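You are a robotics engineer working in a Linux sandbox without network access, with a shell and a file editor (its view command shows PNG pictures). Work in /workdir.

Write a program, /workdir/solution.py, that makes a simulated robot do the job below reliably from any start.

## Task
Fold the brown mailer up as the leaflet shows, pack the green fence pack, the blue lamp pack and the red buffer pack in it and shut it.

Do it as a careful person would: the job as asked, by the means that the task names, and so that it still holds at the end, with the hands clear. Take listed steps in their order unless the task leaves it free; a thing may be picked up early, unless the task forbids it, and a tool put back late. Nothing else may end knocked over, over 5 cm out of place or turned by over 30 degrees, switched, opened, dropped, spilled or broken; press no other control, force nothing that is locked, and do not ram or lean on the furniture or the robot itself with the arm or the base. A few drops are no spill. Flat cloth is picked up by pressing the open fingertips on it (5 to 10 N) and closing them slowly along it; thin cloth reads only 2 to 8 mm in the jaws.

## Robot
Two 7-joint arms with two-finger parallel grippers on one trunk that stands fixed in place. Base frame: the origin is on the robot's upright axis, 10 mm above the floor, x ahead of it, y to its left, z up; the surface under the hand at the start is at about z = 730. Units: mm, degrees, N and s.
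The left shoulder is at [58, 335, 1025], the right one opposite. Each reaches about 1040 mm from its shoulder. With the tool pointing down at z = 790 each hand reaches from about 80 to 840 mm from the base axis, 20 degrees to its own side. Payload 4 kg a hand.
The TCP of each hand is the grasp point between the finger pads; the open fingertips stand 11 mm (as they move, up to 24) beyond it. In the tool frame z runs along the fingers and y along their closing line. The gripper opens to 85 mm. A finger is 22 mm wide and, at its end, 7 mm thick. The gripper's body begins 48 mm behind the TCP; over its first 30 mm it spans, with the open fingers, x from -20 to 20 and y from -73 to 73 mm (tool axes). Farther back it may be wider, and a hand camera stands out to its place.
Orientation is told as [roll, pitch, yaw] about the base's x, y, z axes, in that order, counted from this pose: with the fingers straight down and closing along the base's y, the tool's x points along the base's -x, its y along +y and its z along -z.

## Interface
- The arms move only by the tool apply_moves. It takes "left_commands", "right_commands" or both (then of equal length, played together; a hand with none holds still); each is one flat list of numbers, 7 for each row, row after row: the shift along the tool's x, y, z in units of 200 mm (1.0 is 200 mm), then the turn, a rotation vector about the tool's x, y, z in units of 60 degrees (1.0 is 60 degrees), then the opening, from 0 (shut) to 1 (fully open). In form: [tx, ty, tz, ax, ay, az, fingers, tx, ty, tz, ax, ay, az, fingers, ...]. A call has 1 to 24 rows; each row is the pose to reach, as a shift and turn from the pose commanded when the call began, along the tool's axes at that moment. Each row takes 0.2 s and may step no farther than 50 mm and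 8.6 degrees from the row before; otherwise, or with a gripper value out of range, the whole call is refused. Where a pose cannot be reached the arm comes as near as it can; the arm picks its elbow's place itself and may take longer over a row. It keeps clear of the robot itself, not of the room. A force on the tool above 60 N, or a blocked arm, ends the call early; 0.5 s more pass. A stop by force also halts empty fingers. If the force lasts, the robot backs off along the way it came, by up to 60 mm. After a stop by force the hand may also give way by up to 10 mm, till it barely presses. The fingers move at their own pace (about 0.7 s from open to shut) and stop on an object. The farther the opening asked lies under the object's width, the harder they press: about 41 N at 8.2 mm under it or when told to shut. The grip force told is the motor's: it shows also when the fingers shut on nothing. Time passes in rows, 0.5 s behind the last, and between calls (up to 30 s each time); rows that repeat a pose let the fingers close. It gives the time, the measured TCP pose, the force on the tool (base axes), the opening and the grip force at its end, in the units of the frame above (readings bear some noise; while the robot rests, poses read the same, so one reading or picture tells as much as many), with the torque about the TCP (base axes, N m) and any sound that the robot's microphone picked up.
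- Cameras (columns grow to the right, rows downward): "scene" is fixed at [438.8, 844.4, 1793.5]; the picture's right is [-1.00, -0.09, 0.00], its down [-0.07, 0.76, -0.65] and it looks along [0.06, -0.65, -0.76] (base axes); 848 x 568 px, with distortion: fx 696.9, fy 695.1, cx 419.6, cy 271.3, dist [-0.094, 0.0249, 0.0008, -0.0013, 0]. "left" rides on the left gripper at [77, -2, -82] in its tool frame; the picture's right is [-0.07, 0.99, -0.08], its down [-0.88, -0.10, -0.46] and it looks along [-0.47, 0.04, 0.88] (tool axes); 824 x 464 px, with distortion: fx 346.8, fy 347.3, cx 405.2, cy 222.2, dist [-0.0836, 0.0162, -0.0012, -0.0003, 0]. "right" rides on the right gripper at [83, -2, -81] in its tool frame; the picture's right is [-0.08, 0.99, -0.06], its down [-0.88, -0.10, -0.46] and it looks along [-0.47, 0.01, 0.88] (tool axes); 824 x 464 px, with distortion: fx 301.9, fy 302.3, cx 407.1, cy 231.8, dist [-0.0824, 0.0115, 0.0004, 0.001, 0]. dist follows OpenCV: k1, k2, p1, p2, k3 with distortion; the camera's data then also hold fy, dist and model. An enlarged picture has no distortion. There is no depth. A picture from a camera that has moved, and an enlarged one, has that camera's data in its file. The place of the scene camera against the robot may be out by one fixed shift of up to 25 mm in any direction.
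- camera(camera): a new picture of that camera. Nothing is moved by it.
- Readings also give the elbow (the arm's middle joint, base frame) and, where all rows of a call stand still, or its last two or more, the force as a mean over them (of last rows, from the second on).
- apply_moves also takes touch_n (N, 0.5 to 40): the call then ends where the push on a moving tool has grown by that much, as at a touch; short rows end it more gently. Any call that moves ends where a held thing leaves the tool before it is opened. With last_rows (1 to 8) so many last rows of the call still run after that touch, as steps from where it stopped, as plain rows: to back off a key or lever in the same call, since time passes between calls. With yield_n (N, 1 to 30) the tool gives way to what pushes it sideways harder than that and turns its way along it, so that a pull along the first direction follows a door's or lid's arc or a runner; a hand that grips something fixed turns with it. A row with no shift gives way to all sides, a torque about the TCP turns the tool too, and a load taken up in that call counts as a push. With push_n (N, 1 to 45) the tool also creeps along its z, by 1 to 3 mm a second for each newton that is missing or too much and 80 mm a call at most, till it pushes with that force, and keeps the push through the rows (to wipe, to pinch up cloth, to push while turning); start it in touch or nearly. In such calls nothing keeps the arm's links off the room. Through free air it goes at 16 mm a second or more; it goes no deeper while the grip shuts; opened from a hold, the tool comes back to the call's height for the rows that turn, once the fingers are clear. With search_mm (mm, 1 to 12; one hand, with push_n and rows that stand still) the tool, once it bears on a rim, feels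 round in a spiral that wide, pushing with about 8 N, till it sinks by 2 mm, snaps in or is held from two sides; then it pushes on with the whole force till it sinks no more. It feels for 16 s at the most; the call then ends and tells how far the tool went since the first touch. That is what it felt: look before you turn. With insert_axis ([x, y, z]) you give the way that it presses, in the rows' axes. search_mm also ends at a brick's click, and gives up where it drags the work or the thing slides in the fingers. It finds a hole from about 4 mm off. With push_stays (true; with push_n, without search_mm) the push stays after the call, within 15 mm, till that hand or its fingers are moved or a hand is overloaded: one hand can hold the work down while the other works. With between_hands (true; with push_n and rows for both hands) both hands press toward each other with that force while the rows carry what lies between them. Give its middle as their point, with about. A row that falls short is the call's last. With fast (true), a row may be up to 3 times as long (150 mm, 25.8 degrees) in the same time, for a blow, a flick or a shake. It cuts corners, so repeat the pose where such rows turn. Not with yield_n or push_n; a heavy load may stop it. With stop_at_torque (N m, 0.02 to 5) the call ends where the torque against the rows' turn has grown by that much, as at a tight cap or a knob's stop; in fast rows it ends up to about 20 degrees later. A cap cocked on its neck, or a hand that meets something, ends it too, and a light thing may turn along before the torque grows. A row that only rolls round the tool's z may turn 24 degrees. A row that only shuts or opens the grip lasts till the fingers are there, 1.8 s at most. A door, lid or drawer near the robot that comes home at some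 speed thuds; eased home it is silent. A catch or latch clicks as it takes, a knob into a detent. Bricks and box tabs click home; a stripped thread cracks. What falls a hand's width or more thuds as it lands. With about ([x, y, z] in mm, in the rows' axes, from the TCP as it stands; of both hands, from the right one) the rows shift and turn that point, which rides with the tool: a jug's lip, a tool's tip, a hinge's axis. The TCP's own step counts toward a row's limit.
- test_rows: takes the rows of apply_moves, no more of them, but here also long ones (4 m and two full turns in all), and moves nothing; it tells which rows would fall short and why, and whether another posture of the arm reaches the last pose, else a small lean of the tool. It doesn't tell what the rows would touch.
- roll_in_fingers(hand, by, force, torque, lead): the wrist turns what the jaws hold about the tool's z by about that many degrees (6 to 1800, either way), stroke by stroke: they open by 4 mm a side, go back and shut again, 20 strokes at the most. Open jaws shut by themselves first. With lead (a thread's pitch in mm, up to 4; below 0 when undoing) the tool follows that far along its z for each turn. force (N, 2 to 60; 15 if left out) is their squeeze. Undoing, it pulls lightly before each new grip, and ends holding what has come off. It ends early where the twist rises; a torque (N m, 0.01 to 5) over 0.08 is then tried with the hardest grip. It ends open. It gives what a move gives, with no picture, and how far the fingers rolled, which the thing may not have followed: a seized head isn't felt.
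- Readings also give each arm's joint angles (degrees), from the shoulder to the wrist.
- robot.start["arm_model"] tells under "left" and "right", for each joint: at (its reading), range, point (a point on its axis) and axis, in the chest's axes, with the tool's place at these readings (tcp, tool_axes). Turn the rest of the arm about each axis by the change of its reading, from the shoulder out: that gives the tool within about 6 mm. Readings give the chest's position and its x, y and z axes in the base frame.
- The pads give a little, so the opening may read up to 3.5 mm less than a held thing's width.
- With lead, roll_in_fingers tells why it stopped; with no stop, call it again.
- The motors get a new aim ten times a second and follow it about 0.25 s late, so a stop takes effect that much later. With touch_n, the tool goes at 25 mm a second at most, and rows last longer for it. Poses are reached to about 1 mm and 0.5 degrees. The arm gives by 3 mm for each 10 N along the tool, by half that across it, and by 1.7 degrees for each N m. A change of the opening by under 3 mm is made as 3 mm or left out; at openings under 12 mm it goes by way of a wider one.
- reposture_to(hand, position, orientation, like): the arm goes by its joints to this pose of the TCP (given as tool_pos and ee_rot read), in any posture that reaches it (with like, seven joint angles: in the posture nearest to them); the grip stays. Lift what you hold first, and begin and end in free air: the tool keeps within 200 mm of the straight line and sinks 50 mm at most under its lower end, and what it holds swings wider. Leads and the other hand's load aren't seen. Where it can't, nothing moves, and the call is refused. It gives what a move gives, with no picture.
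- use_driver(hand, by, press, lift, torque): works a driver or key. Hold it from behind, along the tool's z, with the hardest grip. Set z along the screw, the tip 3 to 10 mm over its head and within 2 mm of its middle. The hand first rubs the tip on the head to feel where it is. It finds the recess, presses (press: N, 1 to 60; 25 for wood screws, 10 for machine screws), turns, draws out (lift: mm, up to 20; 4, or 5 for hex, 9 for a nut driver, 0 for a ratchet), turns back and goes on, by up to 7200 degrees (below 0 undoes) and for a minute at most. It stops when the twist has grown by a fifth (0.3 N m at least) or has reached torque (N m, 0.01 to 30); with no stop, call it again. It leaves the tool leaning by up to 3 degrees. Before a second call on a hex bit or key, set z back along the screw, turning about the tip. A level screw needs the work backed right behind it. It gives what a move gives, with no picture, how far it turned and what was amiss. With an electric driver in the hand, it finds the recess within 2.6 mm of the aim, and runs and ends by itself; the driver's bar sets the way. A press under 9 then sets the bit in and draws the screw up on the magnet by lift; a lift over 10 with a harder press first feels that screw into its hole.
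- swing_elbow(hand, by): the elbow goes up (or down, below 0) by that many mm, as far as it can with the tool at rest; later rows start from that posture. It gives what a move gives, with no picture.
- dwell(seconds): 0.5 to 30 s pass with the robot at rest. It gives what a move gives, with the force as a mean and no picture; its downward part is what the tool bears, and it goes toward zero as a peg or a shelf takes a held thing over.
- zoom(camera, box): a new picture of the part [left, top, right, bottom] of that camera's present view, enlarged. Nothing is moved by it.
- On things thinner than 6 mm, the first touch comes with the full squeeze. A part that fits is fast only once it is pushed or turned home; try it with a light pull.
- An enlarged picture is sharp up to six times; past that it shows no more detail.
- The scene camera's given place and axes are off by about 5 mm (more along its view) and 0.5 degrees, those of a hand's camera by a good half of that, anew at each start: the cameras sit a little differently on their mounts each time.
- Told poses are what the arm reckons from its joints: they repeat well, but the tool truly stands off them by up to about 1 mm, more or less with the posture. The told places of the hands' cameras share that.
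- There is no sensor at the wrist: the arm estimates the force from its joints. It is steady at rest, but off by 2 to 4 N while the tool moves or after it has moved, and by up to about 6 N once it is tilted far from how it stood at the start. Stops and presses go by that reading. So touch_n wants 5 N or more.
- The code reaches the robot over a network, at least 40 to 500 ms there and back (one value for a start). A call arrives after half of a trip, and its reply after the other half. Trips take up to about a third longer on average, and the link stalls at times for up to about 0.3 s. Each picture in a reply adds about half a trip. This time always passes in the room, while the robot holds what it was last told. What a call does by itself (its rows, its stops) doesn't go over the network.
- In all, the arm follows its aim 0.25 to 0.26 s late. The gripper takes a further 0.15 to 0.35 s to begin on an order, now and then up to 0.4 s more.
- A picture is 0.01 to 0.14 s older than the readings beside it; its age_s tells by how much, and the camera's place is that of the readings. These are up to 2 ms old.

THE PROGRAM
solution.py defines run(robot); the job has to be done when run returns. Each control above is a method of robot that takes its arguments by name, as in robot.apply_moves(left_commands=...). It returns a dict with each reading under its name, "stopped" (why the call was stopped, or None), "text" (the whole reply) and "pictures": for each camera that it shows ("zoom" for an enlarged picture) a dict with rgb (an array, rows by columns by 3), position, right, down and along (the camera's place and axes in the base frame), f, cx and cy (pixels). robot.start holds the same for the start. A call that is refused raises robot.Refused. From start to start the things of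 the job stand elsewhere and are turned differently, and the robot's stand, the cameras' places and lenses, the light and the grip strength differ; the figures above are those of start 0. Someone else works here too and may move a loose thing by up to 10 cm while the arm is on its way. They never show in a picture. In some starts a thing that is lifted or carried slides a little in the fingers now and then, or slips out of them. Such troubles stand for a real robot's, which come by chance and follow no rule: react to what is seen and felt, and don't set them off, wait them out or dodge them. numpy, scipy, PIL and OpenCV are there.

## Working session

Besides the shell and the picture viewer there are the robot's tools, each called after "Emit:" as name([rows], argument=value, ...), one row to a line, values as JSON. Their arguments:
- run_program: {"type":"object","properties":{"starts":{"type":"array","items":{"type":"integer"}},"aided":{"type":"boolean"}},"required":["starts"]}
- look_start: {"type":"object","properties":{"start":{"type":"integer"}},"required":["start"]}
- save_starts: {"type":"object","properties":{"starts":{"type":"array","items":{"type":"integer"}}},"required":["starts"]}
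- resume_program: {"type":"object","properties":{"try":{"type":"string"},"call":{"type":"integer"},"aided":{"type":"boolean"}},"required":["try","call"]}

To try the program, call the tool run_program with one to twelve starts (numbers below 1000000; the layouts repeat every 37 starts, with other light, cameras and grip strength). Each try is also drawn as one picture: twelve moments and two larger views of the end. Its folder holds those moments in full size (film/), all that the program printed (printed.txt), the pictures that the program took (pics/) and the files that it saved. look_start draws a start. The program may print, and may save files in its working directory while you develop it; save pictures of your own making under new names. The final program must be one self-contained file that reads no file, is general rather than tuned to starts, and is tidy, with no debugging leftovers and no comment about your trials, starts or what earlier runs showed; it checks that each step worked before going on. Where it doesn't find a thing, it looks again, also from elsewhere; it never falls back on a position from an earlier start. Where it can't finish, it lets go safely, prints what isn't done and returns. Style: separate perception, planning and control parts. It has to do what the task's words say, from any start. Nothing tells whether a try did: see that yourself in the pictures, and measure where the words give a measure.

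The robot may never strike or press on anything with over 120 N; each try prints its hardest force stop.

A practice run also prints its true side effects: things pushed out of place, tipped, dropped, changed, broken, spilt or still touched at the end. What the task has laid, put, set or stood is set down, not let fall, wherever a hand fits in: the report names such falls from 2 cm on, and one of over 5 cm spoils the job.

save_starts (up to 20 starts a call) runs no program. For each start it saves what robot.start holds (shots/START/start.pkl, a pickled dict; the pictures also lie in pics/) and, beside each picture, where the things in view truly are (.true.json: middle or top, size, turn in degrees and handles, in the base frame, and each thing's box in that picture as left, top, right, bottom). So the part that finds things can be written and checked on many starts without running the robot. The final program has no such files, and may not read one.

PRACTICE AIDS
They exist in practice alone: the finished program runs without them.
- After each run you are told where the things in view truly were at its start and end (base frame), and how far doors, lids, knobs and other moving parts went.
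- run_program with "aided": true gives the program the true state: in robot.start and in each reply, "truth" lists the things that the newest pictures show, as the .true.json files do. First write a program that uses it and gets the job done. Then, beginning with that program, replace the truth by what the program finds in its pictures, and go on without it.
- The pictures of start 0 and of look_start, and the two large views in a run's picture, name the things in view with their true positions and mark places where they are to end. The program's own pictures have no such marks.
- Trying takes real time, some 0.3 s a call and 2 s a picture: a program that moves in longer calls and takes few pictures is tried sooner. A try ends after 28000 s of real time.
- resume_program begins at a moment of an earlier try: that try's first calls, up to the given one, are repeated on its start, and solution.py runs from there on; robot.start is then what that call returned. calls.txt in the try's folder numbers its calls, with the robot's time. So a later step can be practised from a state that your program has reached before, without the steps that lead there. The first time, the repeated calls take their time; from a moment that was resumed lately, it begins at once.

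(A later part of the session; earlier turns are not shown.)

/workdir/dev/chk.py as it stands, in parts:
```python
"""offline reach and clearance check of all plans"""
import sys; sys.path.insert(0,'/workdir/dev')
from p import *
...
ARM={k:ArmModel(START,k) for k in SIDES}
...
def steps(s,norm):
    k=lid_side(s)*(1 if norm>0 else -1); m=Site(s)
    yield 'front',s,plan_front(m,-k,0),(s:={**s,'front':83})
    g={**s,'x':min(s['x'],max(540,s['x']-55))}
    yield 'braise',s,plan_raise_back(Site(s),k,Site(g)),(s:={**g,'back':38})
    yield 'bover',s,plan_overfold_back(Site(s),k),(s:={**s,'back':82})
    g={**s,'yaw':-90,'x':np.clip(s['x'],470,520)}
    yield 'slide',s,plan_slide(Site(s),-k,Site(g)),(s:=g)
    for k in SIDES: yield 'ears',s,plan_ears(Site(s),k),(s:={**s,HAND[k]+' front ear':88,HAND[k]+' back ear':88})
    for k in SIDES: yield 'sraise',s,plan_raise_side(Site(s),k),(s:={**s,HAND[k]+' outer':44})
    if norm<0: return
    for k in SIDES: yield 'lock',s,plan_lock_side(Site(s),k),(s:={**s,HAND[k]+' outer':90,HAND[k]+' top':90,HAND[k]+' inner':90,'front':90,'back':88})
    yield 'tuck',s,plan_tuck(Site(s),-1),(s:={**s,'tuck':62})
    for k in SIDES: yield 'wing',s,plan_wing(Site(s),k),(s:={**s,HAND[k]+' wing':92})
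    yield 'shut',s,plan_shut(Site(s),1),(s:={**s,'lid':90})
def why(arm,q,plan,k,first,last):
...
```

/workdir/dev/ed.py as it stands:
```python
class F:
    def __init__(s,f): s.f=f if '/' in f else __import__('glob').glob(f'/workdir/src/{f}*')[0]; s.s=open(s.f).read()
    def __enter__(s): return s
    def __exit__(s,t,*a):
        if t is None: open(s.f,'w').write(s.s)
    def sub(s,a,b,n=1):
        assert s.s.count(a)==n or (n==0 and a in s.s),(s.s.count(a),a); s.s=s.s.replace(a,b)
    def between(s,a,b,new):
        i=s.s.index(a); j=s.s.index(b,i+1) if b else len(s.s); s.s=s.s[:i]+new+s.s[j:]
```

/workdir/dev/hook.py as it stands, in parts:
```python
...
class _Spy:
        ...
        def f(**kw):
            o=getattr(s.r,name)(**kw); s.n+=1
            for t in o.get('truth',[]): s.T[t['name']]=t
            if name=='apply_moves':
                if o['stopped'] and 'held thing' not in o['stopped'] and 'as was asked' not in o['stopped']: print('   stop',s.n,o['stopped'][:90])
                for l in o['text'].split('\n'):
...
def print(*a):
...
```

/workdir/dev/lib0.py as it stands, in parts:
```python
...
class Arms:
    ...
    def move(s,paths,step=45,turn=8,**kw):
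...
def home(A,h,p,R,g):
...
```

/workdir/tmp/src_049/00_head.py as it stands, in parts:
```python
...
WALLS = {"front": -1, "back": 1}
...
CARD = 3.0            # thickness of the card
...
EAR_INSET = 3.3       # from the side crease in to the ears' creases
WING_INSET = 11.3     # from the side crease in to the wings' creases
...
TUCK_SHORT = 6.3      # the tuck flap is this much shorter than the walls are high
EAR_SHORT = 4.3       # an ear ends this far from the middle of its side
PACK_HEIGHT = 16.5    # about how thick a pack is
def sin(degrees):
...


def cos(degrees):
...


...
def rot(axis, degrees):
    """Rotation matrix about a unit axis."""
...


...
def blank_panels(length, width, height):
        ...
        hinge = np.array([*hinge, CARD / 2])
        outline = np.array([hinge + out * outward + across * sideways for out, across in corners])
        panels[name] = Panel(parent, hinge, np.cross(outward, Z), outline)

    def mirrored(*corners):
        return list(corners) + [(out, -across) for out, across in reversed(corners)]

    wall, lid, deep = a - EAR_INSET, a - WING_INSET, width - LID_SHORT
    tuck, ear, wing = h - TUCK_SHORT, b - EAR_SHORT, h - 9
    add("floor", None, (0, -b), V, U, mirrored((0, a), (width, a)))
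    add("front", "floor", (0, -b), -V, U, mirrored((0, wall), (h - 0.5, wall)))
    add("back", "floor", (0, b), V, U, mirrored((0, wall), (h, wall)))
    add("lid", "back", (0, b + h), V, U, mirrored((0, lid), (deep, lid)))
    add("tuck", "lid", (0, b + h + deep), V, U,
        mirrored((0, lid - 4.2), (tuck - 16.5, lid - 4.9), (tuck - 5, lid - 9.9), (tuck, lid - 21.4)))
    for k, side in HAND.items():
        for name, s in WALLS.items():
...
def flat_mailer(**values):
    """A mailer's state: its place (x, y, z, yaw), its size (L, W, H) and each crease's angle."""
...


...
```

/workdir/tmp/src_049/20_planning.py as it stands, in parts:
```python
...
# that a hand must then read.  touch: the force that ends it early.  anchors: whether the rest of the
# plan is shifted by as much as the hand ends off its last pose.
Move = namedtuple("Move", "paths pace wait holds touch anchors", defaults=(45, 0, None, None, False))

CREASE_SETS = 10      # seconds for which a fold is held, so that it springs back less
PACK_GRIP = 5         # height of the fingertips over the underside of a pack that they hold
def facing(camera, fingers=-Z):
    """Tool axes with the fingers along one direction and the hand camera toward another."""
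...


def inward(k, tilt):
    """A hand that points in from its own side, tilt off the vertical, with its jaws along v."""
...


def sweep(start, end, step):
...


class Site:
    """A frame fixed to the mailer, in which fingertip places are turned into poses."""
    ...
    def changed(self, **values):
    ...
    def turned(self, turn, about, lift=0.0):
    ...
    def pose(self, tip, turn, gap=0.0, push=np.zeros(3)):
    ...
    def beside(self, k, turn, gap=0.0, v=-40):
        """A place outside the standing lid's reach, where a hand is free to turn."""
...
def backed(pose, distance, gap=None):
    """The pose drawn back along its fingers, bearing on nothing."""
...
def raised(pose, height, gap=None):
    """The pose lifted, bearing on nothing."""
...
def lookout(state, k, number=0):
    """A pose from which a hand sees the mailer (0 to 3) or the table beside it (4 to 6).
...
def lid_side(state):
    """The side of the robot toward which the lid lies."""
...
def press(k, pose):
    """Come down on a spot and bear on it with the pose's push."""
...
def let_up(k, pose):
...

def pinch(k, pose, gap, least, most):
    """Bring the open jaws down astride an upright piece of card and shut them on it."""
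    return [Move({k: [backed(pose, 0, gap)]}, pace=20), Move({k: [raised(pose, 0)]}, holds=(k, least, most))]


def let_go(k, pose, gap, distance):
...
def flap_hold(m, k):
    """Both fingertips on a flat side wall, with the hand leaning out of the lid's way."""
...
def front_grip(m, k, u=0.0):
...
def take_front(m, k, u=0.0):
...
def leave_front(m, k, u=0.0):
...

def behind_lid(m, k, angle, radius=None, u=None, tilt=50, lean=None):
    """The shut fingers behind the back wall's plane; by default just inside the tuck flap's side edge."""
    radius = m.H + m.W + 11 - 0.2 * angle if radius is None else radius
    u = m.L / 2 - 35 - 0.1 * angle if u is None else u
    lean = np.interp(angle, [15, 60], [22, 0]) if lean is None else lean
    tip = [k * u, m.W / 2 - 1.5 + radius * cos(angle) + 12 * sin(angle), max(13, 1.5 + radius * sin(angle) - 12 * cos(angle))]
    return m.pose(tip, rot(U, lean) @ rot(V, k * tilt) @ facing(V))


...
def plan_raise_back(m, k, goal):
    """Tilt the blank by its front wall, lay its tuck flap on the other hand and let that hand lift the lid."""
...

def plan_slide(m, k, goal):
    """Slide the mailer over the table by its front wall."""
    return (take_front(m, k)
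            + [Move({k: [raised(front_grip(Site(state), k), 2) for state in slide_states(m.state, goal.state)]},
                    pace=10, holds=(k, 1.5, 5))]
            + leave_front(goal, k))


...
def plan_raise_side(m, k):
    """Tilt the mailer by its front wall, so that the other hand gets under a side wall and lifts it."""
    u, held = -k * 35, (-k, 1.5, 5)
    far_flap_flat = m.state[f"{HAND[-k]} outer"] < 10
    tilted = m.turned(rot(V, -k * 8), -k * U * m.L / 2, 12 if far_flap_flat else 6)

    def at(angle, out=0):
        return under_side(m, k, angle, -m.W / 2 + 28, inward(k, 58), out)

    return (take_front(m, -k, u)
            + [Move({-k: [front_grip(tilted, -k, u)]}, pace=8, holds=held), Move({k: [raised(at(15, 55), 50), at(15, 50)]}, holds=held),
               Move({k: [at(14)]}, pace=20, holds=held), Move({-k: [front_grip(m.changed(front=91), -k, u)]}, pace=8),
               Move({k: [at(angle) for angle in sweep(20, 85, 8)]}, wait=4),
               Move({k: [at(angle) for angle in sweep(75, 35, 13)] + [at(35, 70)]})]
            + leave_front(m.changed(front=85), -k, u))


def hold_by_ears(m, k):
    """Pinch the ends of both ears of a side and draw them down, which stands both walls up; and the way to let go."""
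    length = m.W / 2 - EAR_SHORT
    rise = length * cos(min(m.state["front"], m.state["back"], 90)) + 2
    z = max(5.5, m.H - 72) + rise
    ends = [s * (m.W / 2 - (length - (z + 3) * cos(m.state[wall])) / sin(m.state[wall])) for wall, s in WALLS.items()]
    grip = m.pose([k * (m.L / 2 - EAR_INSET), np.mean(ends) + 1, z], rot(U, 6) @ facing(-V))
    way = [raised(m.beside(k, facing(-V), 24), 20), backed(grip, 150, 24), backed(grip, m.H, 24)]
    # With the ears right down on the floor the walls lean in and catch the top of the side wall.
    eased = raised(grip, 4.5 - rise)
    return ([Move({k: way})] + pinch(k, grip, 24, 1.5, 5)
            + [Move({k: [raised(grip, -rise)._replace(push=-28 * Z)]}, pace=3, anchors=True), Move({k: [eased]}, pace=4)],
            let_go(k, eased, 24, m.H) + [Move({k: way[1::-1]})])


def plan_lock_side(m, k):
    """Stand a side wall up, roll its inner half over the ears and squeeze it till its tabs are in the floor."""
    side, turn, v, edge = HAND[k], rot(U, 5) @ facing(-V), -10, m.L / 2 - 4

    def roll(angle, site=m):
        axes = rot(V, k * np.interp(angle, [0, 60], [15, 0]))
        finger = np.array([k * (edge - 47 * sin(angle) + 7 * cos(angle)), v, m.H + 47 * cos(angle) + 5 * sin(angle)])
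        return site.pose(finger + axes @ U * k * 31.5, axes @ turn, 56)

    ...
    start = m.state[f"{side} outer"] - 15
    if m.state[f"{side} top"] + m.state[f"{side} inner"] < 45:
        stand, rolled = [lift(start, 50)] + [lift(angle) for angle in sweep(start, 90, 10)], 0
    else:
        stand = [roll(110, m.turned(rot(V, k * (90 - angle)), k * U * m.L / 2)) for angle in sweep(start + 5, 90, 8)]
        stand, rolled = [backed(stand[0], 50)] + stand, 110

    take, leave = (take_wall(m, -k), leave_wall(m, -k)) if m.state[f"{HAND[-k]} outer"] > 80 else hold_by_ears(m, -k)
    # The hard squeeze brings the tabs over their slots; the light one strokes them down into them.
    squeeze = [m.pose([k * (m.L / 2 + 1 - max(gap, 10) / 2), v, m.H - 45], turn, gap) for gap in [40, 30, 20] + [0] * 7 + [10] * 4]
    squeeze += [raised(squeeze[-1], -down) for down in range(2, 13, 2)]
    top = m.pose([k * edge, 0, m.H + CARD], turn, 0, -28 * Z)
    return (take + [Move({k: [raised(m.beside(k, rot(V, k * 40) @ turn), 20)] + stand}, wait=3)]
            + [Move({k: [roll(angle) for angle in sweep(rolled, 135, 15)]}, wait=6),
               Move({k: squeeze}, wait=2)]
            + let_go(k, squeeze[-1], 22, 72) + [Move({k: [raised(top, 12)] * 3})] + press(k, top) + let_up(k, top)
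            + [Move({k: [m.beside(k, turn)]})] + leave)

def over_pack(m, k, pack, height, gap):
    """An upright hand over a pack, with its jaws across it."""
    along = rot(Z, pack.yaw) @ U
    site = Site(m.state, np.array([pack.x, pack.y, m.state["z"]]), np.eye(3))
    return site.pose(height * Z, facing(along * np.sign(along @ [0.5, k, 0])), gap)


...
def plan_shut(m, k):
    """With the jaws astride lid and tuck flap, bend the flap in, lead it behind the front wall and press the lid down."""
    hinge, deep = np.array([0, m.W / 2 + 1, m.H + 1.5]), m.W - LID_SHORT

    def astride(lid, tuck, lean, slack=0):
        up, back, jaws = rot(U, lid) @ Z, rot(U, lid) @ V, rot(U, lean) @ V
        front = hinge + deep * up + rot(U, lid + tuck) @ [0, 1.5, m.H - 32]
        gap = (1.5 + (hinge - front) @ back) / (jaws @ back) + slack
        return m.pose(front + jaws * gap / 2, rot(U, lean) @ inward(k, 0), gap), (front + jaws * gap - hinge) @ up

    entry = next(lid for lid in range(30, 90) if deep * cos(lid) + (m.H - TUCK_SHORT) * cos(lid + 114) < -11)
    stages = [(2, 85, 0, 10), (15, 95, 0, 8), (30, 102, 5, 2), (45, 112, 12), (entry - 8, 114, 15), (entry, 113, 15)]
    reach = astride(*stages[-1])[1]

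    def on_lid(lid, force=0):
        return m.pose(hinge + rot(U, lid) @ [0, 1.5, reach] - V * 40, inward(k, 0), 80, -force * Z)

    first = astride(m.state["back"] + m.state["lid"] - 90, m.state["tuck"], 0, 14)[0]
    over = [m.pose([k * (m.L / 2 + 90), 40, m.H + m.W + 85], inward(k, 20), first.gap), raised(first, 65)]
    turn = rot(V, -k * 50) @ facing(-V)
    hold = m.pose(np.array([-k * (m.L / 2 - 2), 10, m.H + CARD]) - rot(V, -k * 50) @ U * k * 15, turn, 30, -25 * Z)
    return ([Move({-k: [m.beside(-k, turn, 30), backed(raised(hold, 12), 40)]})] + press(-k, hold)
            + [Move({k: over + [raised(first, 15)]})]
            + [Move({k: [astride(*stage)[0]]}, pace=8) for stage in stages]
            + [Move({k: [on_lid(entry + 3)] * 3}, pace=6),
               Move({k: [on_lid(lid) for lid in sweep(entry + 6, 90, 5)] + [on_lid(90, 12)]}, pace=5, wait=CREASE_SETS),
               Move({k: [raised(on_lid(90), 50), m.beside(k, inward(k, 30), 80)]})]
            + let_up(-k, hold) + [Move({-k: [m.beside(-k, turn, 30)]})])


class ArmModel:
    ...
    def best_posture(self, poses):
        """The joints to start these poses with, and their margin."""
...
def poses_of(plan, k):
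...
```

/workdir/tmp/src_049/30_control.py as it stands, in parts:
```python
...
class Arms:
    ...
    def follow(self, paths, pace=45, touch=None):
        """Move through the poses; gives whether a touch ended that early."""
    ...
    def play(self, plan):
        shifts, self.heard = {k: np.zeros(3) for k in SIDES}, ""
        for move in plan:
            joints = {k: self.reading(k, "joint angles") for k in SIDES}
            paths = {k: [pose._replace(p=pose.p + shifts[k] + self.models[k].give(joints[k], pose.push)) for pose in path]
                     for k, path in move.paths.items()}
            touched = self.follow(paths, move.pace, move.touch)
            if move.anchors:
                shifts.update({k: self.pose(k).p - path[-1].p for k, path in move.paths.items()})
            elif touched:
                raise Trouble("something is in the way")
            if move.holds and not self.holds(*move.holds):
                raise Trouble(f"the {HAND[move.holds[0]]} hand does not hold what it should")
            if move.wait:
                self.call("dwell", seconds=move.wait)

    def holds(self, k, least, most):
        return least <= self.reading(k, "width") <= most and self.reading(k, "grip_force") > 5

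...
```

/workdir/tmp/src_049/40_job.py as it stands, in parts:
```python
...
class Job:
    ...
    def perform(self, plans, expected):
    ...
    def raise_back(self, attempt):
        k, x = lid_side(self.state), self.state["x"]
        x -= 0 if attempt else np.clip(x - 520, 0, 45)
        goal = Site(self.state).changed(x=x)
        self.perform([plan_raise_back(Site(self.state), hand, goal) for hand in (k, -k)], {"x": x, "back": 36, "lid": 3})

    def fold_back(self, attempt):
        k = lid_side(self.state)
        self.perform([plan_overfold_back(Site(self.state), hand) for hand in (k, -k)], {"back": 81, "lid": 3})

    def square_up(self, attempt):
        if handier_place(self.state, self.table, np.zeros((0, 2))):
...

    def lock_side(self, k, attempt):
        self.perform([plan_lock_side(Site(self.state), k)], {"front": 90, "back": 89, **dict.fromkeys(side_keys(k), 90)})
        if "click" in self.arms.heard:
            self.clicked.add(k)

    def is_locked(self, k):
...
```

```bash
cd /workdir && cp -r src tmp/src_050 && cat > tmp/e1.py <<'E'
import sys; sys.path.insert(0,'/workdir/dev')
from ed import F
with F('00') as f:
    f.sub('''EAR_SHORT = 4.3 ''','''WING_SHORT = 9.0      # and so is a wing
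EAR_SHORT = 4.3 ''')
    f.sub('b - EAR_SHORT, h - 9','b - EAR_SHORT, h - WING_SHORT')
with F('20') as f:
    f.between('# plan is shifted by','CREASE_SETS =','''# plan is shifted by as much as the hand ends off its last pose.  insists: whether the hand is urged
# on till it really is at the height of its last pose.
Move = namedtuple("Move", "paths pace wait holds touch anchors insists", defaults=(45, 0, None, None, False, False))

''')
    f.sub('Move({k: [raised(pose, 0)]}, holds=(k, least, most))]','Move({k: [raised(pose, 0)]}, holds=(k, least, most), anchors=anchors)]')
    f.sub('def pinch(k, pose, gap, least, most):','def pinch(k, pose, gap, least, most, anchors=False):')
    f.sub('pace=20), Move({k: [raised(pose, 0)]}, holds','pace=20),\n            Move({k: [raised(pose, 0)]}, holds')
    f.between('def behind_lid','def plan_slide','''def plan_raise_back(m, k, attempt):
    """Tilt the blank by its front wall, lay a wing of the lid on the other hand and let that hand lift it."""
    def under_wing(angle, out=0):
        radius, edge = m.H + 0.6 * m.W, m.L / 2 - WING_INSET + m.H - WING_SHORT
        return m.pose([k * (edge - 25 + out), m.W / 2 + radius * cos(angle) + 13, max(18, radius * sin(angle) - 28)], inward(k, 58))

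    tilted = m.turned(rot(V, -k * (12 + 2 * attempt)), -k * U * (m.L / 2 + 2 * m.H))
    held, grip = (-k, 1.5, 5), front_grip(m, -k)
    hold = m.pose([0, 5, CARD + 1], rot(U, 7) @ inward(-k, 0), 14, -25 * Z)
    above = backed(hold, m.H + 25)
    return (take_front(m, -k)
            + [Move({-k: [front_grip(tilted, -k)]}, pace=10, holds=held),
               Move({k: [raised(under_wing(15, 50), 90), raised(under_wing(15, 35), 10)]}, holds=held),
               Move({k: [under_wing(15)]}, pace=15, holds=held), Move({-k: [grip]}, pace=10)]
            + let_go(-k, grip, 40, 60) + [Move({-k: [above]})] + press(-k, hold)
            + [Move({k: [under_wing(angle) for angle in sweep(20, 97, 7)]}, wait=CREASE_SETS),
               Move({k: [under_wing(angle) for angle in sweep(88, 33, 9)] + [under_wing(33, 50), raised(under_wing(33, 70), 90)]})]
            + let_up(-k, hold) + [Move({-k: [above, m.beside(-k, inward(-k, 20), 40)]})])


def behind_lid(m, k, angle, radius=None, u=None, tilt=50, lean=None):
    """The shut fingers behind the back wall's plane; by default just inside the tuck flap's side edge."""
    radius = m.H + m.W + 11 - 0.2 * angle if radius is None else radius
    u = m.L / 2 - 35 - 0.1 * angle if u is None else u
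    lean = np.interp(angle, [15, 60], [22, 0]) if lean is None else lean
    tip = [k * u, m.W / 2 - 1.5 + radius * cos(angle) + 12 * sin(angle), max(13, 1.5 + radius * sin(angle) - 12 * cos(angle))]
    return m.pose(tip, rot(U, lean) @ rot(V, k * tilt) @ facing(V))


def plan_overfold_back(m, k):
    """Lift the lid past upright, slide down behind the back wall and push that far over."""
    hold, start, low = flap_hold(m, -k), min(m.state["back"] - 18, 50), m.H - 7
    approach = [m.beside(k, rot(V, k * 50) @ facing(V), 0, 120), raised(behind_lid(m, k, start, u=m.L / 2 + 50), 70),
                behind_lid(m, k, start, u=m.L / 2 + 10)]
    way = ([behind_lid(m, k, angle) for angle in sweep(start, 100, 10)]
           + [behind_lid(m, k, 103, low + 120, 50, 45, -15), behind_lid(m, k, 106, low + 70, 40, 30, -15),
              behind_lid(m, k, 110, low, 20, 15, -12)])
    over = [behind_lid(m, k, angle, low, 20, 15, -5) for angle in (120, 130, 139, 147)]
    back = over[-2::-1] + way[:-5:-1] + [behind_lid(m, k, angle) for angle in (90, 80, 70)]
    return (press(-k, hold) + [Move({k: approach + way + over}, wait=CREASE_SETS),
                               Move({k: back + [behind_lid(m, k, 70, u=m.L / 2 + 125)]})]
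            + let_up(-k, hold))


''')
    f.sub('front_grip(m.changed(front=91), -k, u)','front_grip(m.changed(front=89), -k, u)')
    f.sub('leave_front(m.changed(front=85), -k, u)','leave_front(m.changed(front=83), -k, u)')
    f.between('def hold_by_ears','def plan_lock_side','''def to_ears(m, k, grip):
    return [raised(m.beside(k, facing(-V), 24), 20), backed(grip, 150, 24), backed(grip, m.H, 24)]


def plan_straighten(m, k, wall):
    """Take an end wall that has sagged outward by one of its ears, and stand it up again."""
    s = WALLS[wall]

    def at(angle, push=0):
        site = m.turned(rot(U, s * (angle - 90)), s * V * m.W / 2 + Z * CARD / 2)
        return site.pose([k * (m.L / 2 - EAR_INSET), s * 22 + 4, 20], rot(U, 14 * (s > 0)) @ facing(-V), 0, -push * Z)

    start = m.state[wall]
    return ([Move({k: to_ears(m, k, at(start))})] + pinch(k, at(start), 24, 1.5, 5)
            + [Move({k: [at(angle, 4) for angle in sweep(start, 92, 4)]}, wait=6), Move({k: [at(88), at(85), at(83)]})]
            + let_go(k, at(82), 24, m.H) + [Move({k: to_ears(m, k, at(82))[1::-1]})])


def hold_by_ears(m, k):
    """Pinch the ends of both ears of a side and draw them down, which stands both walls up; and the way to let go."""
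    length = m.W / 2 - EAR_SHORT
    # A wall that is drawn past upright catches the top of the side wall.
    drop = 1.05 * length * cos(min(max(m.state["front"] + 1, m.state["back"]) + 0.5, 90))
    z = max(8, m.H - 72) + drop
    ends = [s * (m.W / 2 - (length - (z + 8) * cos(m.state[wall])) / sin(m.state[wall])) for wall, s in WALLS.items()]
    grip = m.pose([k * (m.L / 2 - EAR_INSET), np.mean(ends) + 1, z], rot(U, 6) @ facing(-V))
    return ([Move({k: to_ears(m, k, grip)})] + pinch(k, grip, 18, 1.5, 5, anchors=True)
            + [Move({k: [raised(grip, -drop)]}, pace=3, insists=True)],
            let_go(k, raised(grip, -drop), 18, m.H) + [Move({k: to_ears(m, k, grip)[1::-1]})])


''')
    f.between('    # The hard squeeze','def over_pack','''    # The hard squeeze brings the tabs over their slots; under the light one the palm presses them home.
    leant = rot(U, 24) @ facing(-V)
    squeeze = [m.pose([k * (m.L / 2 + 1 - max(gap, 10) / 2), 0, m.H - 44], leant, gap) for gap in [40, 30, 20] + [0] * 7 + [10] * 4]
    squeeze += [raised(squeeze[-1], -9 * share)._replace(push=-30 * share * Z) for share in np.linspace(0.1, 1, 8)]
    top = m.pose([k * edge, 0, m.H + CARD], turn, 0, -28 * Z)
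    return (take + [Move({k: [raised(m.beside(k, rot(V, k * 40) @ turn), 20)] + stand}, wait=3)]
            + [Move({k: [roll(angle) for angle in sweep(rolled, 135, 15)]}, wait=6),
               Move({k: squeeze[:-8]}), Move({k: squeeze[-8:]}, wait=2)]
            + let_go(k, squeeze[-1], 22, 72) + [Move({k: [raised(top, 12)] * 3})] + press(k, top) + let_up(k, top)
            + [Move({k: [m.beside(k, turn)]})] + leave)


''')
    f.sub('@ [0, 1.5, m.H - 32]','@ [0, 1.5, 25]')
    f.between('    entry = next(','    reach = astride','''    entry = next(lid for lid in range(30, 90) if deep * cos(lid) + (m.H - TUCK_SHORT) * cos(lid + 116) < 0)
    stages = [(2, 85, 0, 10), (15, 95, 0, 8), (30, 104, 5, 2), (entry - 12, 116, 10), (entry + 3, 116, 12), (75, 106, 15)]
''')
    f.sub('on_lid(entry + 3)','on_lid(77)'); f.sub('sweep(entry + 6, 90, 5)','(81, 85, 90)')
with F('30') as f:
    f.sub('''            if move.holds and not''','''            for k in paths if move.insists else ():
                self.insist(k, paths[k][-1])
            if move.holds and not''')
    f.sub('''    def holds(self''','''    def insist(self, k, pose):
        """Send a hand on by as much as it stays above its goal, then take the strain off."""
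        for _ in range(3):
            above = self.pose(k).p[2] - pose.p[2]
            if above > 0.5:
                self.follow({k: [raised(self.aims[k], -above)]}, pace=3)
        self.follow({k: [pose]})

    def holds(self''')
with F('40') as f:
    f.between('        k, x = lid_side','    def fold_back','''        k = lid_side(self.state)
        self.perform([plan_raise_back(Site(self.state), hand, attempt) for hand in (k, -k)], {"back": 45, "lid": 1})

''')
    f.sub('''    def lock_side(self, k, attempt):
''','''    def lock_side(self, k, attempt):
        for wall in WALLS:
            if self.state[wall] < 78:
                self.perform([plan_straighten(Site(self.state), -k, wall)], {wall: 82})
''')
with F('dev/chk.py') as f:
    f.between("    g={**s,'x':min","    yield 'bover'","    yield 'braise',s,plan_raise_back(Site(s),k,0),(s:={**s,'back':45})\n")
    f.sub("    if norm<0: return\n","    if norm<0: return\n    s={**s,'back':72}\n    yield 'str',s,plan_straighten(Site(s),1,'back'),(s:={**s,'back':81})\n")
E
python3 tmp/e1.py && python3 dev/chk.py rc
```

```text
480 0 -90: lockL(1 qz m4:10/19@-90) lockR(1 qz m4:10/19@-90)
480 0 -90:
547 126 -149: braiseR(-71 qm m18:0/4@-70) boverR(-21 qm m3:6/15@-70) lockL(-1 qz m4:11/19@-90) shutL(10 q7 m15:2/3@-70) shutR(-377 qm m3:6/8@-50)
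547 126 -149: frontR(-7 qe m7:0/4@-90) braiseL(-2708 qm m14:10/11@-10) braiseR(-6 qe m0:10/11@-90) boverL(-2633 qm m2:11/32@-90) slideR(-6 qe m0:10/11@-90)
591 -9 -62: lockL(11 q7 m4:10/19@-70) lockR(6 qm m11:0/4@-70)
591 -9 -62: frontR(-182 qm m15:1/2@-90) braiseR(-2044 qm m4:7/8@-50) boverR(-2095 qm m2:10/31@-90)
382 -165 -80: frontL(7 qm m17:3/8@-90) frontR(-5 q4 m7:0/4@-90) braiseR(-128 qm m6:0/1@-90) boverL(4 qm m2:23/30@-10) slideR(6 q4 m2:0/1@-90) sraiseL(12 qe m2:0/1@-90) lockL(9 qz m4:10/19@-90) lockR(-3 qz m4:11/19@-90) tuckR(7 q4 m15:0/2@-90) wingR(7 q4 m9:0/2@-90)
382 -165 -80: frontL(-2 qe m7:0/4@-90) braiseL(-11 qm m0:3/8@-70) slideL(-11 qm m0:3/8@-70) sraiseL(12 qe m2:0/1@-90)
568 118 -67: lockL(-1 qz m4:11/19@-90) shutL(11 q7 m15:2/3@-70) shutR(-306 qm m3:6/8@-30)
568 118 -67: frontR(-640 qm m2:1/2@-90) braiseR(-1677 qm m4:7/8@-70) boverR(-1610 qm m2:10/32@-90)
518 -63 -53: braiseL(4 q4 m13:11/12@-70) lockR(-1 qz m4:10/19@-90)
518 -63 -53: frontL(9 qe m7:0/4@-90) braiseL(11 qe m2:0/1@-90) braiseR(-1673 qm m14:8/11@-70) boverR(-1660 qm m2:10/32@-90) slideL(11 qe m2:0/1@-90)
590 0 -90: frontL(-1 qm m16:0/4@-50) braiseL(-405 qm m4:6/7@-50) boverL(4 q4 m2:9/30@-10) lockL(9 qm m11:0/4@-70) lockR(9 qm m11:0/4@-70)
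590 0 -90: frontR(-1 qm m16:0/4@-50) braiseR(-407 qm m4:6/7@-50) boverR(3 q4 m2:9/30@-10)
380 150 -120: frontL(-2 q4 m7:0/4@-90) frontR(-10 qm m17:4/9@-90) braiseL(-58 qm m3:0/1@-90) braiseR(-9 q4 m13:11/12@-70) boverR(-8 qm m3:6/15@-30) slideL(6 q4 m2:0/1@-90) lockL(-3 qz m4:11/19@-90) lockL(8 q4 m19:0/2@-90) lockR(8 qz m4:10/19@-90) wingL(8 q4 m9:0/2@-90) shutL(9 q7 m15:2/3@-70) shutR(-144 qm m3:6/8@-30)
380 150 -120: frontR(-33 qm m0:3/4@-30) braiseL(-231 qm m4:6/8@-70) braiseR(-28 qe m15:0/2@-70) boverL(3 q6 m3:14/15@-90) boverR(1 q4 m5:0/1@-70) slideR(-24 qe m2:0/1@-90)
380 -100 -130: braiseR(-14 q4 m13:11/12@-50) boverR(-36 qm m3:6/15@-10) lockR(-2 qz m4:10/19@-90) tuckR(11 q4 m15:0/2@-90) wingR(11 q4 m9:0/2@-90)
380 -100 -130: frontL(4 qe m13:0/2@-90) frontR(2 qe m7:0/4@-90) braiseL(-892 qm m14:10/11@-70) braiseR(-38 qm m0:6/10@-10) boverL(-475 qm m2:10/32@-90) boverR(4 q4 m5:0/1@-90) slideR(-15 q1 m8:2/3@-30)
400 100 -55: braiseL(-5 q4 m13:11/12@-90) boverL(-4 qm m3:6/15@-10) lockL(-2 qz m4:10/19@-90) lockL(11 q4 m19:0/2@-90) wingL(11 q4 m9:0/2@-90) shutR(10 qe m3:6/8@-70)
400 100 -55: frontL(-5 qe m7:0/4@-90) frontR(5 qe m13:0/2@-90) braiseL(-0 qm m0:6/10@-10) braiseR(-837 qm m14:10/11@-70) boverL(10 q4 m5:0/1@-90) boverR(-337 qm m2:10/31@-90) slideL(-0 qm m0:6/10@-10)
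580 -150 -125: lockR(-1 qz m4:11/19@-90)
580 -150 -125: frontL(-1038 qm m2:1/2@-90) braiseL(-2504 qm m14:10/11@-70) boverL(-2581 qm m2:10/31@-70)
480 0 -90 (196, 121, 81)
   front hands 7@m11 low 42 
   braise hands 48@m13 low 31  m14L:7@13/27
   bover hands 99@m0 low 29  m2L:-5@35/73 m3L:-31@4/37
   ears hands 99@m0 low 27  m8L:5@0/8
   ears hands 99@m0 low 27  m8R:5@0/8
   wing hands 99@m0 low 93  m4L:-19@31/34 m6L:7@0/13
   wing hands 99@m0 low 93  m4R:-19@31/34 m6R:7@0/13
480 0 -149 (228, 136, 81)
   front hands 19@m11 low 42 
   braise hands 64@m13 low 31  m14R:7@11/27
   bover hands 99@m0 low 29  m0L:-1@19/21 m2R:-5@40/78 m3R:-32@4/37 m5L:3@0/2 m6L:4@3/21
   ears hands 99@m0 low 25  m8L:-1@0/9
   ears hands 99@m0 low 25  m8R:-1@0/9
   wing hands 99@m0 low 93  m4L:-19@32/34 m6L:7@0/13
   wing hands 99@m0 low 93  m4R:-19@32/34 m6R:7@0/13
480 0 -60 (196, 136, 66)
   braise hands 44@m13 low 31  m14L:7@11/27
   bover hands 99@m0 low 29  m0R:12@16/17 m2L:-4@31/68 m3L:-32@3/36
   ears hands 99@m0 low 25  m8L:0@0/9
   ears hands 99@m0 low 25  m8R:0@0/9
   wing hands 99@m0 low 78  m4L:-16@27/28
   wing hands 99@m0 low 78  m4R:-16@27/28
```

```bash
cd /workdir && cat > tmp/e2.py <<'E'
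import sys; sys.path.insert(0,'/workdir/dev')
from ed import F
with F('20') as f:
    f.between('def plan_raise_back','    held, grip','''def plan_raise_back(m, k, swivel, attempt):
    """Tilt the blank by its front wall, lay a wing of the lid on the other hand and let that hand lift it."""
    def under_wing(angle, out=0):
        radius, turn = m.H + 0.6 * m.W, rot(Z, -k * swivel)
        edge = [k * (m.L / 2 - WING_INSET + m.H - WING_SHORT), m.W / 2 + radius * cos(angle), max(18, radius * sin(angle) - 28)]
        return m.pose(edge + turn @ [k * (out - 25), 13 * sin(angle), 0], turn @ inward(k, 58))

    tilted = m.turned(rot(V, -k * (12 + 2 * attempt)), -k * U * (m.L / 2 + 2 * m.H))
''')
    f.sub('raised(under_wing(33, 70), 90)','raised(under_wing(33, 90), 120)')
with F('40') as f:
    f.sub('''        self.perform([plan_raise_back(Site(self.state), hand, attempt) for hand in (k, -k)], {"back": 45, "lid": 1})''',
'''        self.perform([plan_raise_back(Site(self.state), hand, swivel, attempt) for hand in (k, -k) for swivel in (0, 25, -25)],
                     {"back": 45, "lid": 1})''')
E
python3 tmp/e2.py; cat > tmp/r1.py <<'E'
import sys; sys.path.insert(0,'/workdir/dev')
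from chk import *
for x,y,yaw in ((547,126,-149),(591,-9,-62),(382,-165,-80),(518,-63,-53),(590,0,-90),(380,150,-120),(380,-100,-130),(400,100,-55),(580,-150,-95),(590,150,-80)):
    s=flat_mailer(x=x,y=y,z=740,yaw=yaw,L=212,W=134,H=78,front=83); o=f'{x} {y} {yaw}'; t=time.time()
    for k in (lid_side(s),-lid_side(s)):
        for sw in (0,25,-25):
            plan=plan_raise_back(Site(s),k,sw,0)
            for h in ((-k,k) if sw==0 else (k,)):
                q,mg=ARM[h].best_posture([lookout(s,h)]+poses_of(plan,h)+[lookout(s,h)]); o+=(' | hold' if h!=k else f' s{sw}:')+(why(ARM[h],q,plan,h,lookout(s,h),lookout(s,h)) if -100<mg<8 else '%.0f'%max(mg,-100))
    print(o,'%.0fs'%(time.time()-t))
E
python3 tmp/r1.py; dev/mk from=050s17:10 last=11
```

```text
547 126 -149 | hold18 s0:-53 qm m4:2/6 s25:-22 qm m4:2/8 s-25:5 q4 m13:11/12 | hold-7 qe m9:0/1 s0:-100 s25:-100 s-25:-100 1s
591 -9 -62 | hold23 s0:22 s25:12 s-25:21 | hold22 s0:-100 s25:-100 s-25:-100 1s
382 -165 -80 | hold-100 s0:15 s25:-1 q4 m13:11/12 s-25:22 | hold-10 qm m0:3/8 s0:17 s25:24 s-25:-100 1s
518 -63 -53 | hold21 s0:4 q4 m13:11/12 s25:-6 q4 m13:11/12 s-25:22 | hold11 s0:-100 s25:-100 s-25:-100 1s
590 0 -90 | hold21 s0:-100 s25:21 s-25:-100 | hold21 s0:-100 s25:21 s-25:-100 1s
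380 150 -120 | hold-53 qm m3:0/1 s0:-10 q4 m13:11/12 s25:-17 q4 m14:10/12 s-25:8 q4 m13:11/12 | hold-28 qe m15:0/2 s0:-100 s25:22 s-25:-100 1s
380 -100 -130 | hold16 s0:-14 q4 m13:11/12 s25:-100 s-25:6 q4 m13:11/12 | hold-33 qm m0:6/10 s0:-100 s25:17 s-25:-100 1s
400 100 -55 | hold17 s0:-4 q4 m13:11/12 s25:-34 qm m13:11/12 s-25:15 | hold1 qm m0:6/10 s0:-100 s25:18 s-25:-100 1s
580 -150 -95 | hold9 s0:-100 s25:21 s-25:-100 | hold21 s0:-100 s25:20 s-25:-100 1s
590 150 -80 | hold10 s0:-63 q4 m18:2/3 s25:23 s-25:-100 | hold21 s0:-100 s25:10 s-25:-100 1s
050_start17 call 220
```

Emit:
resume_program(try="050_start17", call=220, aided=true)

```text
start 17: the program ran to its end; ended at 626 s after 79 calls; force stops 0; side effects: none; picture: runs/051_start17/film.png
truly, at the start (base frame, mm): brown mailer middle [382.0, -165.0, 734.0], turned -80.0 degrees; green fence pack middle [392.0, 198.0, 741.0], turned -137.0 degrees; brown mailer inside top [386.0, -164.0, 735.0], turned -80.0 degrees; blue lamp pack middle [318.0, -463.0, 741.0], turned 86.0 degrees; red buffer pack middle [503.0, 160.0, 740.0], turned 79.0 degrees; brown mailer right wall top middle [413.0, -335.0, 734.0], turned to 0.0 degrees (shut 90.0, open 0.0); brown mailer left inner wall middle [345.0, 41.0, 734.0], turned to 0.0 degrees (shut 90.0, open 0.0); brown mailer right outer wall middle [406.0, -299.0, 734.0], turned to -0.0 degrees (shut 90.0, open 0.0); brown mailer right inner wall middle [419.0, -370.0, 734.0], turned to 0.0 degrees (shut 90.0, open 0.0); brown mailer left back ear middle [451.0, -23.0, 734.0], turned to 0.0 degrees (shut 90.0, open 0.0); brown mailer right back ear middle [496.0, -273.0, 734.0], turned to 0.0 degrees (shut 90.0, open 0.0); brown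 mailer left wall top middle [351.0, 5.0, 734.0], turned to 0.0 degrees (shut 90.0, open 0.0); brown mailer left lid wing middle [545.0, -17.0, 734.0], turned to 0.0 degrees (shut 90.0, open 0.0); brown mailer left outer wall middle [358.0, -31.0, 734.0], turned to -0.0 degrees (shut 90.0, open 0.0); brown mailer right front ear middle [313.0, -306.0, 734.0], turned to -0.0 degrees (shut 90.0, open 0.0); blue plug middle [597.0, 247.0, 739.0], turned 43.0 degrees
truly, at the end (base frame, mm): brown mailer middle [474.0, -57.0, 734.0], turned -91.0 degrees; green fence pack middle [392.0, 198.0, 741.0], turned -137.0 degrees; brown mailer inside top [478.0, -57.0, 735.0], turned -91.0 degrees; blue lamp pack middle [318.0, -463.0, 741.0], turned 86.0 degrees; red buffer pack middle [503.0, 160.0, 740.0], turned 79.0 degrees; brown mailer right lid wing middle [534.0, -174.0, 860.0], turned to 0.9 degrees (shut 90.0, open 0.0); brown mailer left lid wing middle [539.0, 58.0, 860.0], turned to 1.1 degrees (shut 90.0, open 0.0); brown mailer left wall top middle [477.0, 43.0, 800.0], turned to 90.4 degrees (shut 90.0, open 0.0); brown mailer right wall top middle [472.0, -157.0, 800.0], turned to 93.7 degrees (shut 90.0, open 0.0); brown mailer tuck flap middle [538.0, -58.0, 949.0], turned to 0.4 degrees (shut 90.0, open 0.0); brown mailer left outer wall middle [477.0, 46.0, 767.0], turned to 89.6 degrees (shut 90.0, open 0.0); brown mailer right outer wall middle [472.0, -160.0, 767.0], turned to 89.6 degrees (shut 90.0, open 0.0); brown mailer left inner wall middle [477.0, 39.0, 768.0], turned to 89.0 degrees (shut 90.0, open 0.0); brown mailer right back ear middle [506.0, -157.0, 766.0], turned to 89.5 degrees (shut 90.0, open 0.0); brown mailer right inner wall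 middle [472.0, -153.0, 767.0], turned to 85.7 degrees (shut 90.0, open 0.0); brown mailer left back ear middle [511.0, 42.0, 766.0], turned to 89.5 degrees (shut 90.0, open 0.0)
truly, parts that move: brown mailer right wall top turns from 90 (shut) to 0 (open) degrees: 0 at the start, 0 to 99.3 on the way, 93.7 at the end; brown mailer left inner wall turns from 90 (shut) to 0 (open) degrees: 0 at the start, 0 to 111 on the way, 89 at the end; brown mailer right outer wall turns from 90 (shut) to 0 (open) degrees: -0 at the start, -0 to 90.4 on the way, 89.6 at the end; brown mailer right inner wall turns from 90 (shut) to 0 (open) degrees: 0 at the start, 0 to 98.9 on the way, 85.7 at the end; brown mailer left back ear turns from 90 (shut) to 0 (open) degrees: 0 at the start, -9.3 to 148.8 on the way, 89.5 at the end; brown mailer right back ear turns from 90 (shut) to 0 (open) degrees: 0 at the start, -7 to 151.1 on the way, 89.5 at the end; brown mailer left wall top turns from 90 (shut) to 0 (open) degrees: 0 at the start, 0 to 91.5 on the way, 90.4 at the end; brown mailer left lid wing turns from 90 (shut) to 0 (open) degrees: 0 at the start, 0 to 1.3 on the way, 1.1 at the end
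 10a@235 B=81 
 10a@269 F~90 B=89 lo=90 lt=91 li=88(+4) click, click
 11a@299 F~89 B=89 lt=90(+4) ro=90 rt=94 ri=86(+4) click, click
The mailer is folded, packed and shut.
```

```bash
cd /workdir && dev/t 051s17 10 | cut -c1-130; dev/t 051s17 11 | sed -n '6,15p' | cut -c1-130; dev/mk from=050s1:18
```

```text
10 lock the left wall 0
222  R[98,39,98]g24.4f[1,1,1]
223  R[99,34,31]g24.4f[1,2,2]
224  R[99,34,31]g2.8f[1,2,1] y=-54
225  R[99,26,19]g2.8f[0,5,3] B=92 x=476 rbe=88
227  R[99,28,25]g2.8f[0,2,-1] B=83 yaw=-92
228  R[99,29,25]g2.8f[1,1,1]
229  R[99,29,25]g23.9f[1,1,1] B=81
230  R[100,22,92]g23.9f[1,1,1]
231  R[228,-41,236]g23.9f[1,2,0]
232 
237  R[100,-5,83]g23.9f[2,1,1]
238  R[99,1,16]g17.9f[0,4,1]
239  R[99,1,16]g2.8f[1,3,2] rbe=90
240  R[97,1,16]g3.2f[1,-2,15] rfe=92 rbe=92
241  R[99,1,6]g3.2f[3,-2,11] F=92 B=91 rbe=91
242  R[99,1,9]g3.2f[2,2,0] y=-52 rfe=91
244  L[-112,-9,121]g0.0f[0,-1,1] R[99,1,9]g2.8f[2,2,0] ro=40 li=4 lt=5 lo=86
246  L[-91,-10,38]g58.0f[1,0,3] R[99,2,8]g2.8f[1,2,1] lt=72 li=68
249  L[-99,0,22]g11.3f[0,-1,2] R[100,2,8]g3.2f[0,1,0] F=91 li=109 lo=90 lt=69 ro=37 rbe=90
251  L[-100,-3,8]g10.8f[4,2,36] R[100,1,8]g3.2f[0,2,0] rfe=89
253  L[-99,1,12]g10.3f[1,-1,-1] R[100,2,9]g3.2f[1,2,2] x=478
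254  L[-99,1,13]g22.3f[1,0,1] R[100,2,8]g2.8f[0,3,0]
255  L[-98,-29,79]g22.3f[-1,-1,0] R[100,2,8]g2.8f[0,2,1] x=476
256  L[-98,1,81]g0.0f[0,-2,2] R[100,2,8]g2.8f[0,2,1]
257  L[-98,1,81]g0.0f[0,-2,1] R[100,2,8]g2.8f[0,2,1]
258  L[-98,1,69]g0.0f[1,2,32] R[100,2,8]g2.8f[0,3,1] lt=91 li=89 [click, click]
259  L[-99,1,73]g0.0f[-1,1,0] R[100,2,8]g2.8f[-1,2,1]
260  L[-99,0,94]g0.0f[1,-1,-1] R[100,2,8]g2.8f[0,2,2]
261  L[-226,-46,214]g0.0f[1,-1,2] R[100,2,8]g2.8f[1,2,3] B=89
262  L[-226,-47,214]g0.0f[1,-1,2] R[99,0,8]g2.8f[0,3,1]
263  L[-226,-47,214]g0.0f[1,-1,2] R[99,0,8]g17.9f[1,3,1] x=474 y=-56 ro=35
264  L[-226,-47,214]g0.0f[0,-1,2] R[99,-6,75]g17.9f[0,2,0]
265  L[-226,-47,214]g0.0f[-1,-1,2] R[228,-33,236]g23.9f[1,2,1]
266 
276  L[-100,-24,33]g9.7f[3,0,18] R[112,-10,121]g0.0f[2,1,0] ri=4 rt=4 ro=86
278  L[-100,-25,33]g9.7f[2,0,17] R[92,-10,37]g56.8f[0,2,3] rt=99 ri=33 ro=90
280  L[-100,-25,32]g9.7f[2,0,16] R[99,0,22]g10.3f[3,2,0] ri=99 rt=80 [click, click]
281  L[-100,-25,32]g9.7f[2,0,16] R[100,-3,7]g10.3f[-2,2,20] ri=93 rt=87
283  L[-100,-25,31]g9.7f[2,1,13] R[99,0,13]g10.3f[2,2,0]
284  L[-100,-25,31]g9.7f[2,1,13] R[99,0,14]g22.3f[2,2,0]
285  L[-100,-25,31]g9.7f[2,2,14] R[99,-30,80]g22.3f[0,2,0]
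286  L[-100,-25,31]g9.7f[2,1,13] R[99,0,82]g0.0f[1,3,2]
287  L[-100,-25,31]g9.7f[1,2,14] R[99,0,82]g0.0f[2,3,2]
288  L[-100,-25,31]g9.7f[2,1,11] R[98,0,68]g0.0f[0,0,27] rt=94 ri=87
050_start1 call 402
```

```bash
cd /workdir && cat > tmp/e3.py <<'E'
import sys; sys.path.insert(0,'/workdir/dev')
from ed import F
with F('20') as f:
    f.sub('leant = rot(U, 24)','leant = rot(U, 32)')
    f.sub('max(gap, 10) / 2), 0, m.H - 44]','max(gap, 10) / 2), 15, m.H - 43]')
    f.sub('-9 * share','-11 * share')
with F('30') as f:
    f.between('        """Send a hand on by','        self.follow({k: [pose]})\n\n    def holds','''        """Urge a hand down bit by bit till it is as low as the pose, then take the strain off."""
        for _ in range(14):
            if self.pose(k).p[2] > pose.p[2] + 1:
                self.follow({k: [raised(self.aims[k], -1.2)]})
''')
E
python3 tmp/e3.py; dev/mk from=050s17:10 last=10
```

```text
050_start17 call 220
```

Emit:
resume_program(try="050_start17", call=220, aided=true)

```text
start 17: the program ran to its end; ended at 562 s after 52 calls; force stops 0; side effects: none; picture: runs/052_start17/film.png
truly, at the start (base frame, mm): brown mailer middle [382.0, -165.0, 734.0], turned -80.0 degrees; green fence pack middle [392.0, 198.0, 741.0], turned -137.0 degrees; brown mailer inside top [386.0, -164.0, 735.0], turned -80.0 degrees; blue lamp pack middle [318.0, -463.0, 741.0], turned 86.0 degrees; red buffer pack middle [503.0, 160.0, 740.0], turned 79.0 degrees; brown mailer right wall top middle [413.0, -335.0, 734.0], turned to 0.0 degrees (shut 90.0, open 0.0); brown mailer left inner wall middle [345.0, 41.0, 734.0], turned to 0.0 degrees (shut 90.0, open 0.0); brown mailer right outer wall middle [406.0, -299.0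, 734.0], turned to -0.0 degrees (shut 90.0, open 0.0); brown mailer right inner wall middle [419.0, -370.0, 734.0], turned to 0.0 degrees (shut 90.0, open 0.0); brown mailer left back ear middle [451.0, -23.0, 734.0], turned to 0.0 degrees (shut 90.0, open 0.0); brown mailer right back ear middle [496.0, -273.0, 734.0], turned to 0.0 degrees (shut 90.0, open 0.0); brown mailer left wall top middle [351.0, 5.0, 734.0], turned to 0.0 degrees (shut 90.0, open 0.0); brown mailer left lid wing middle [545.0, -17.0, 734.0], turned to 0.0 degrees (shut 90.0, open 0.0); brown mailer left outer wall middle [358.0, -31.0, 734.0], turned to -0.0 degrees (shut 90.0, open 0.0); brown mailer right front ear middle [313.0, -306.0, 734.0], turned to -0.0 degrees (shut 90.0, open 0.0); blue plug middle [597.0, 247.0, 739.0], turned 43.0 degrees
truly, at the end (base frame, mm): brown mailer middle [474.0, -58.0, 734.0], turned -91.0 degrees; green fence pack middle [392.0, 198.0, 741.0], turned -137.0 degrees; brown mailer inside top [478.0, -58.0, 736.0], turned -91.0 degrees; blue lamp pack middle [318.0, -463.0, 741.0], turned 86.0 degrees; red buffer pack middle [503.0, 160.0, 740.0], turned 79.0 degrees; brown mailer right lid wing middle [537.0, -175.0, 860.0], turned to 0.9 degrees (shut 90.0, open 0.0); brown mailer left lid wing middle [542.0, 57.0, 860.0], turned to 1.1 degrees (shut 90.0, open 0.0); brown mailer right inner wall middle [470.0, -245.0, 797.0], turned to 1.3 degrees (shut 90.0, open 0.0); brown mailer right wall top middle [470.0, -217.0, 775.0], turned to 1.2 degrees (shut 90.0, open 0.0); brown mailer left wall top middle [476.0, 42.0, 800.0], turned to 94.7 degrees (shut 90.0, open 0.0); brown mailer tuck flap middle [543.0, -59.0, 949.0], turned to 0.5 degrees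 (shut 90.0, open 0.0); brown mailer right outer wall middle [471.0, -188.0, 754.0], turned to 35.9 degrees (shut 90.0, open 0.0); brown mailer right back ear middle [507.0, -158.0, 767.0], turned to 89.9 degrees (shut 90.0, open 0.0); brown mailer left outer wall middle [476.0, 45.0, 767.0], turned to 89.6 degrees (shut 90.0, open 0.0); brown mailer left back ear middle [511.0, 41.0, 767.0], turned to 89.5 degrees (shut 90.0, open 0.0); brown mailer left inner wall middle [476.0, 38.0, 767.0], turned to 84.6 degrees (shut 90.0, open 0.0)
truly, parts that move: brown mailer right wall top turns from 90 (shut) to 0 (open) degrees: 0 at the start, 0 to 1.3 on the way, 1.2 at the end; brown mailer left inner wall turns from 90 (shut) to 0 (open) degrees: 0 at the start, 0 to 103.1 on the way, 84.6 at the end; brown mailer right outer wall turns from 90 (shut) to 0 (open) degrees: -0 at the start, -0 to 40.8 on the way, 35.9 at the end; brown mailer right inner wall turns from 90 (shut) to 0 (open) degrees: 0 at the start, 0 to 1.3 on the way, 1.3 at the end; brown mailer left back ear turns from 90 (shut) to 0 (open) degrees: 0 at the start, 0 to 89.9 on the way, 89.5 at the end; brown mailer right back ear turns from 90 (shut) to 0 (open) degrees: 0 at the start, 0 to 93.5 on the way, 89.9 at the end; brown mailer left wall top turns from 90 (shut) to 0 (open) degrees: 0 at the start, 0 to 99.3 on the way, 94.7 at the end; brown mailer left lid wing turns from 90 (shut) to 0 (open) degrees: 0 at the start, 0 to 1.1 on the way, 1.1 at the end
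 10a@235 B=81 
 10a@272 F~88 B=88 lo=90 lt=95 li=85(+8) click, click
The mailer is folded, packed and shut.
```

```bash
cd /workdir && dev/t 052s17 10 | sed -n '13,40p' | cut -c1-130; dev/mk from=050s1:18
```

```text
238  R[99,0,17]g17.9f[-1,1,0]
239  R[99,1,17]g3.2f[1,0,1] x=473
240  R[97,1,16]g3.2f[2,-5,14] rfe=93 rbe=93
241  R[96,1,16]g3.2f[2,-4,16] F=83
242  R[96,1,14]g3.2f[2,-5,14] B=83
243  R[97,1,13]g3.2f[1,-3,13] F=86 B=84
244  R[98,2,11]g3.2f[1,-2,12] F=88 B=86
245  R[97,2,9]g3.2f[2,-2,11] F=89 B=88
246  R[99,2,9]g3.2f[2,3,0] rfe=91 rbe=91
248  L[-113,-10,120]g0.0f[-1,-1,-1] R[98,1,9]g2.8f[3,2,2] li=4 lt=5 lo=86
250  L[-91,-10,37]g56.8f[-1,0,4] R[98,1,9]g3.2f[1,1,1] y=-52 lt=99 li=32 lo=90 lbe=90
253  L[-100,15,23]g10.3f[0,-1,1] R[99,2,9]g2.8f[0,1,0] x=475 y=-54 li=99 lt=80 [click, click]
254  L[-100,13,12]g10.3f[0,3,38] R[99,2,10]g2.8f[-1,2,1] li=85 lt=95
256  L[-99,14,13]g10.3f[0,-1,4] R[100,2,10]g2.8f[0,3,0]
257  L[-98,14,13]g22.3f[0,-2,4] R[99,2,9]g3.2f[0,3,1]
258  L[-99,-23,75]g22.3f[0,1,2] R[99,2,9]g2.8f[1,1,0]
259  L[-99,0,81]g0.0f[0,-1,-1] R[99,2,9]g2.8f[1,1,0]
260  L[-99,0,81]g0.0f[0,-1,-1] R[99,2,9]g2.8f[2,1,1]
261  L[-98,0,69]g0.0f[0,2,28] R[99,2,9]g2.8f[2,2,1]
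262  L[-99,0,73]g0.0f[-1,-1,-1] R[99,2,9]g2.8f[2,1,0]
263  L[-99,0,95]g0.0f[-1,-1,-1] R[99,2,9]g2.8f[1,1,0]
264  L[-227,-45,214]g0.0f[-1,1,0] R[99,2,9]g2.8f[1,2,1]
265  L[-227,-45,214]g0.0f[0,0,0] R[99,2,9]g2.8f[2,1,3]
266  L[-227,-45,214]g0.0f[0,0,0] R[99,1,8]g17.9f[1,2,1] y=-58 ro=36
267  L[-227,-45,214]g0.0f[0,0,0] R[99,-5,75]g17.9f[1,1,0]
268  L[-227,-45,214]g0.0f[0,-1,0] R[228,-35,236]g23.9f[1,0,2]
269 
050_start1 call 402
```

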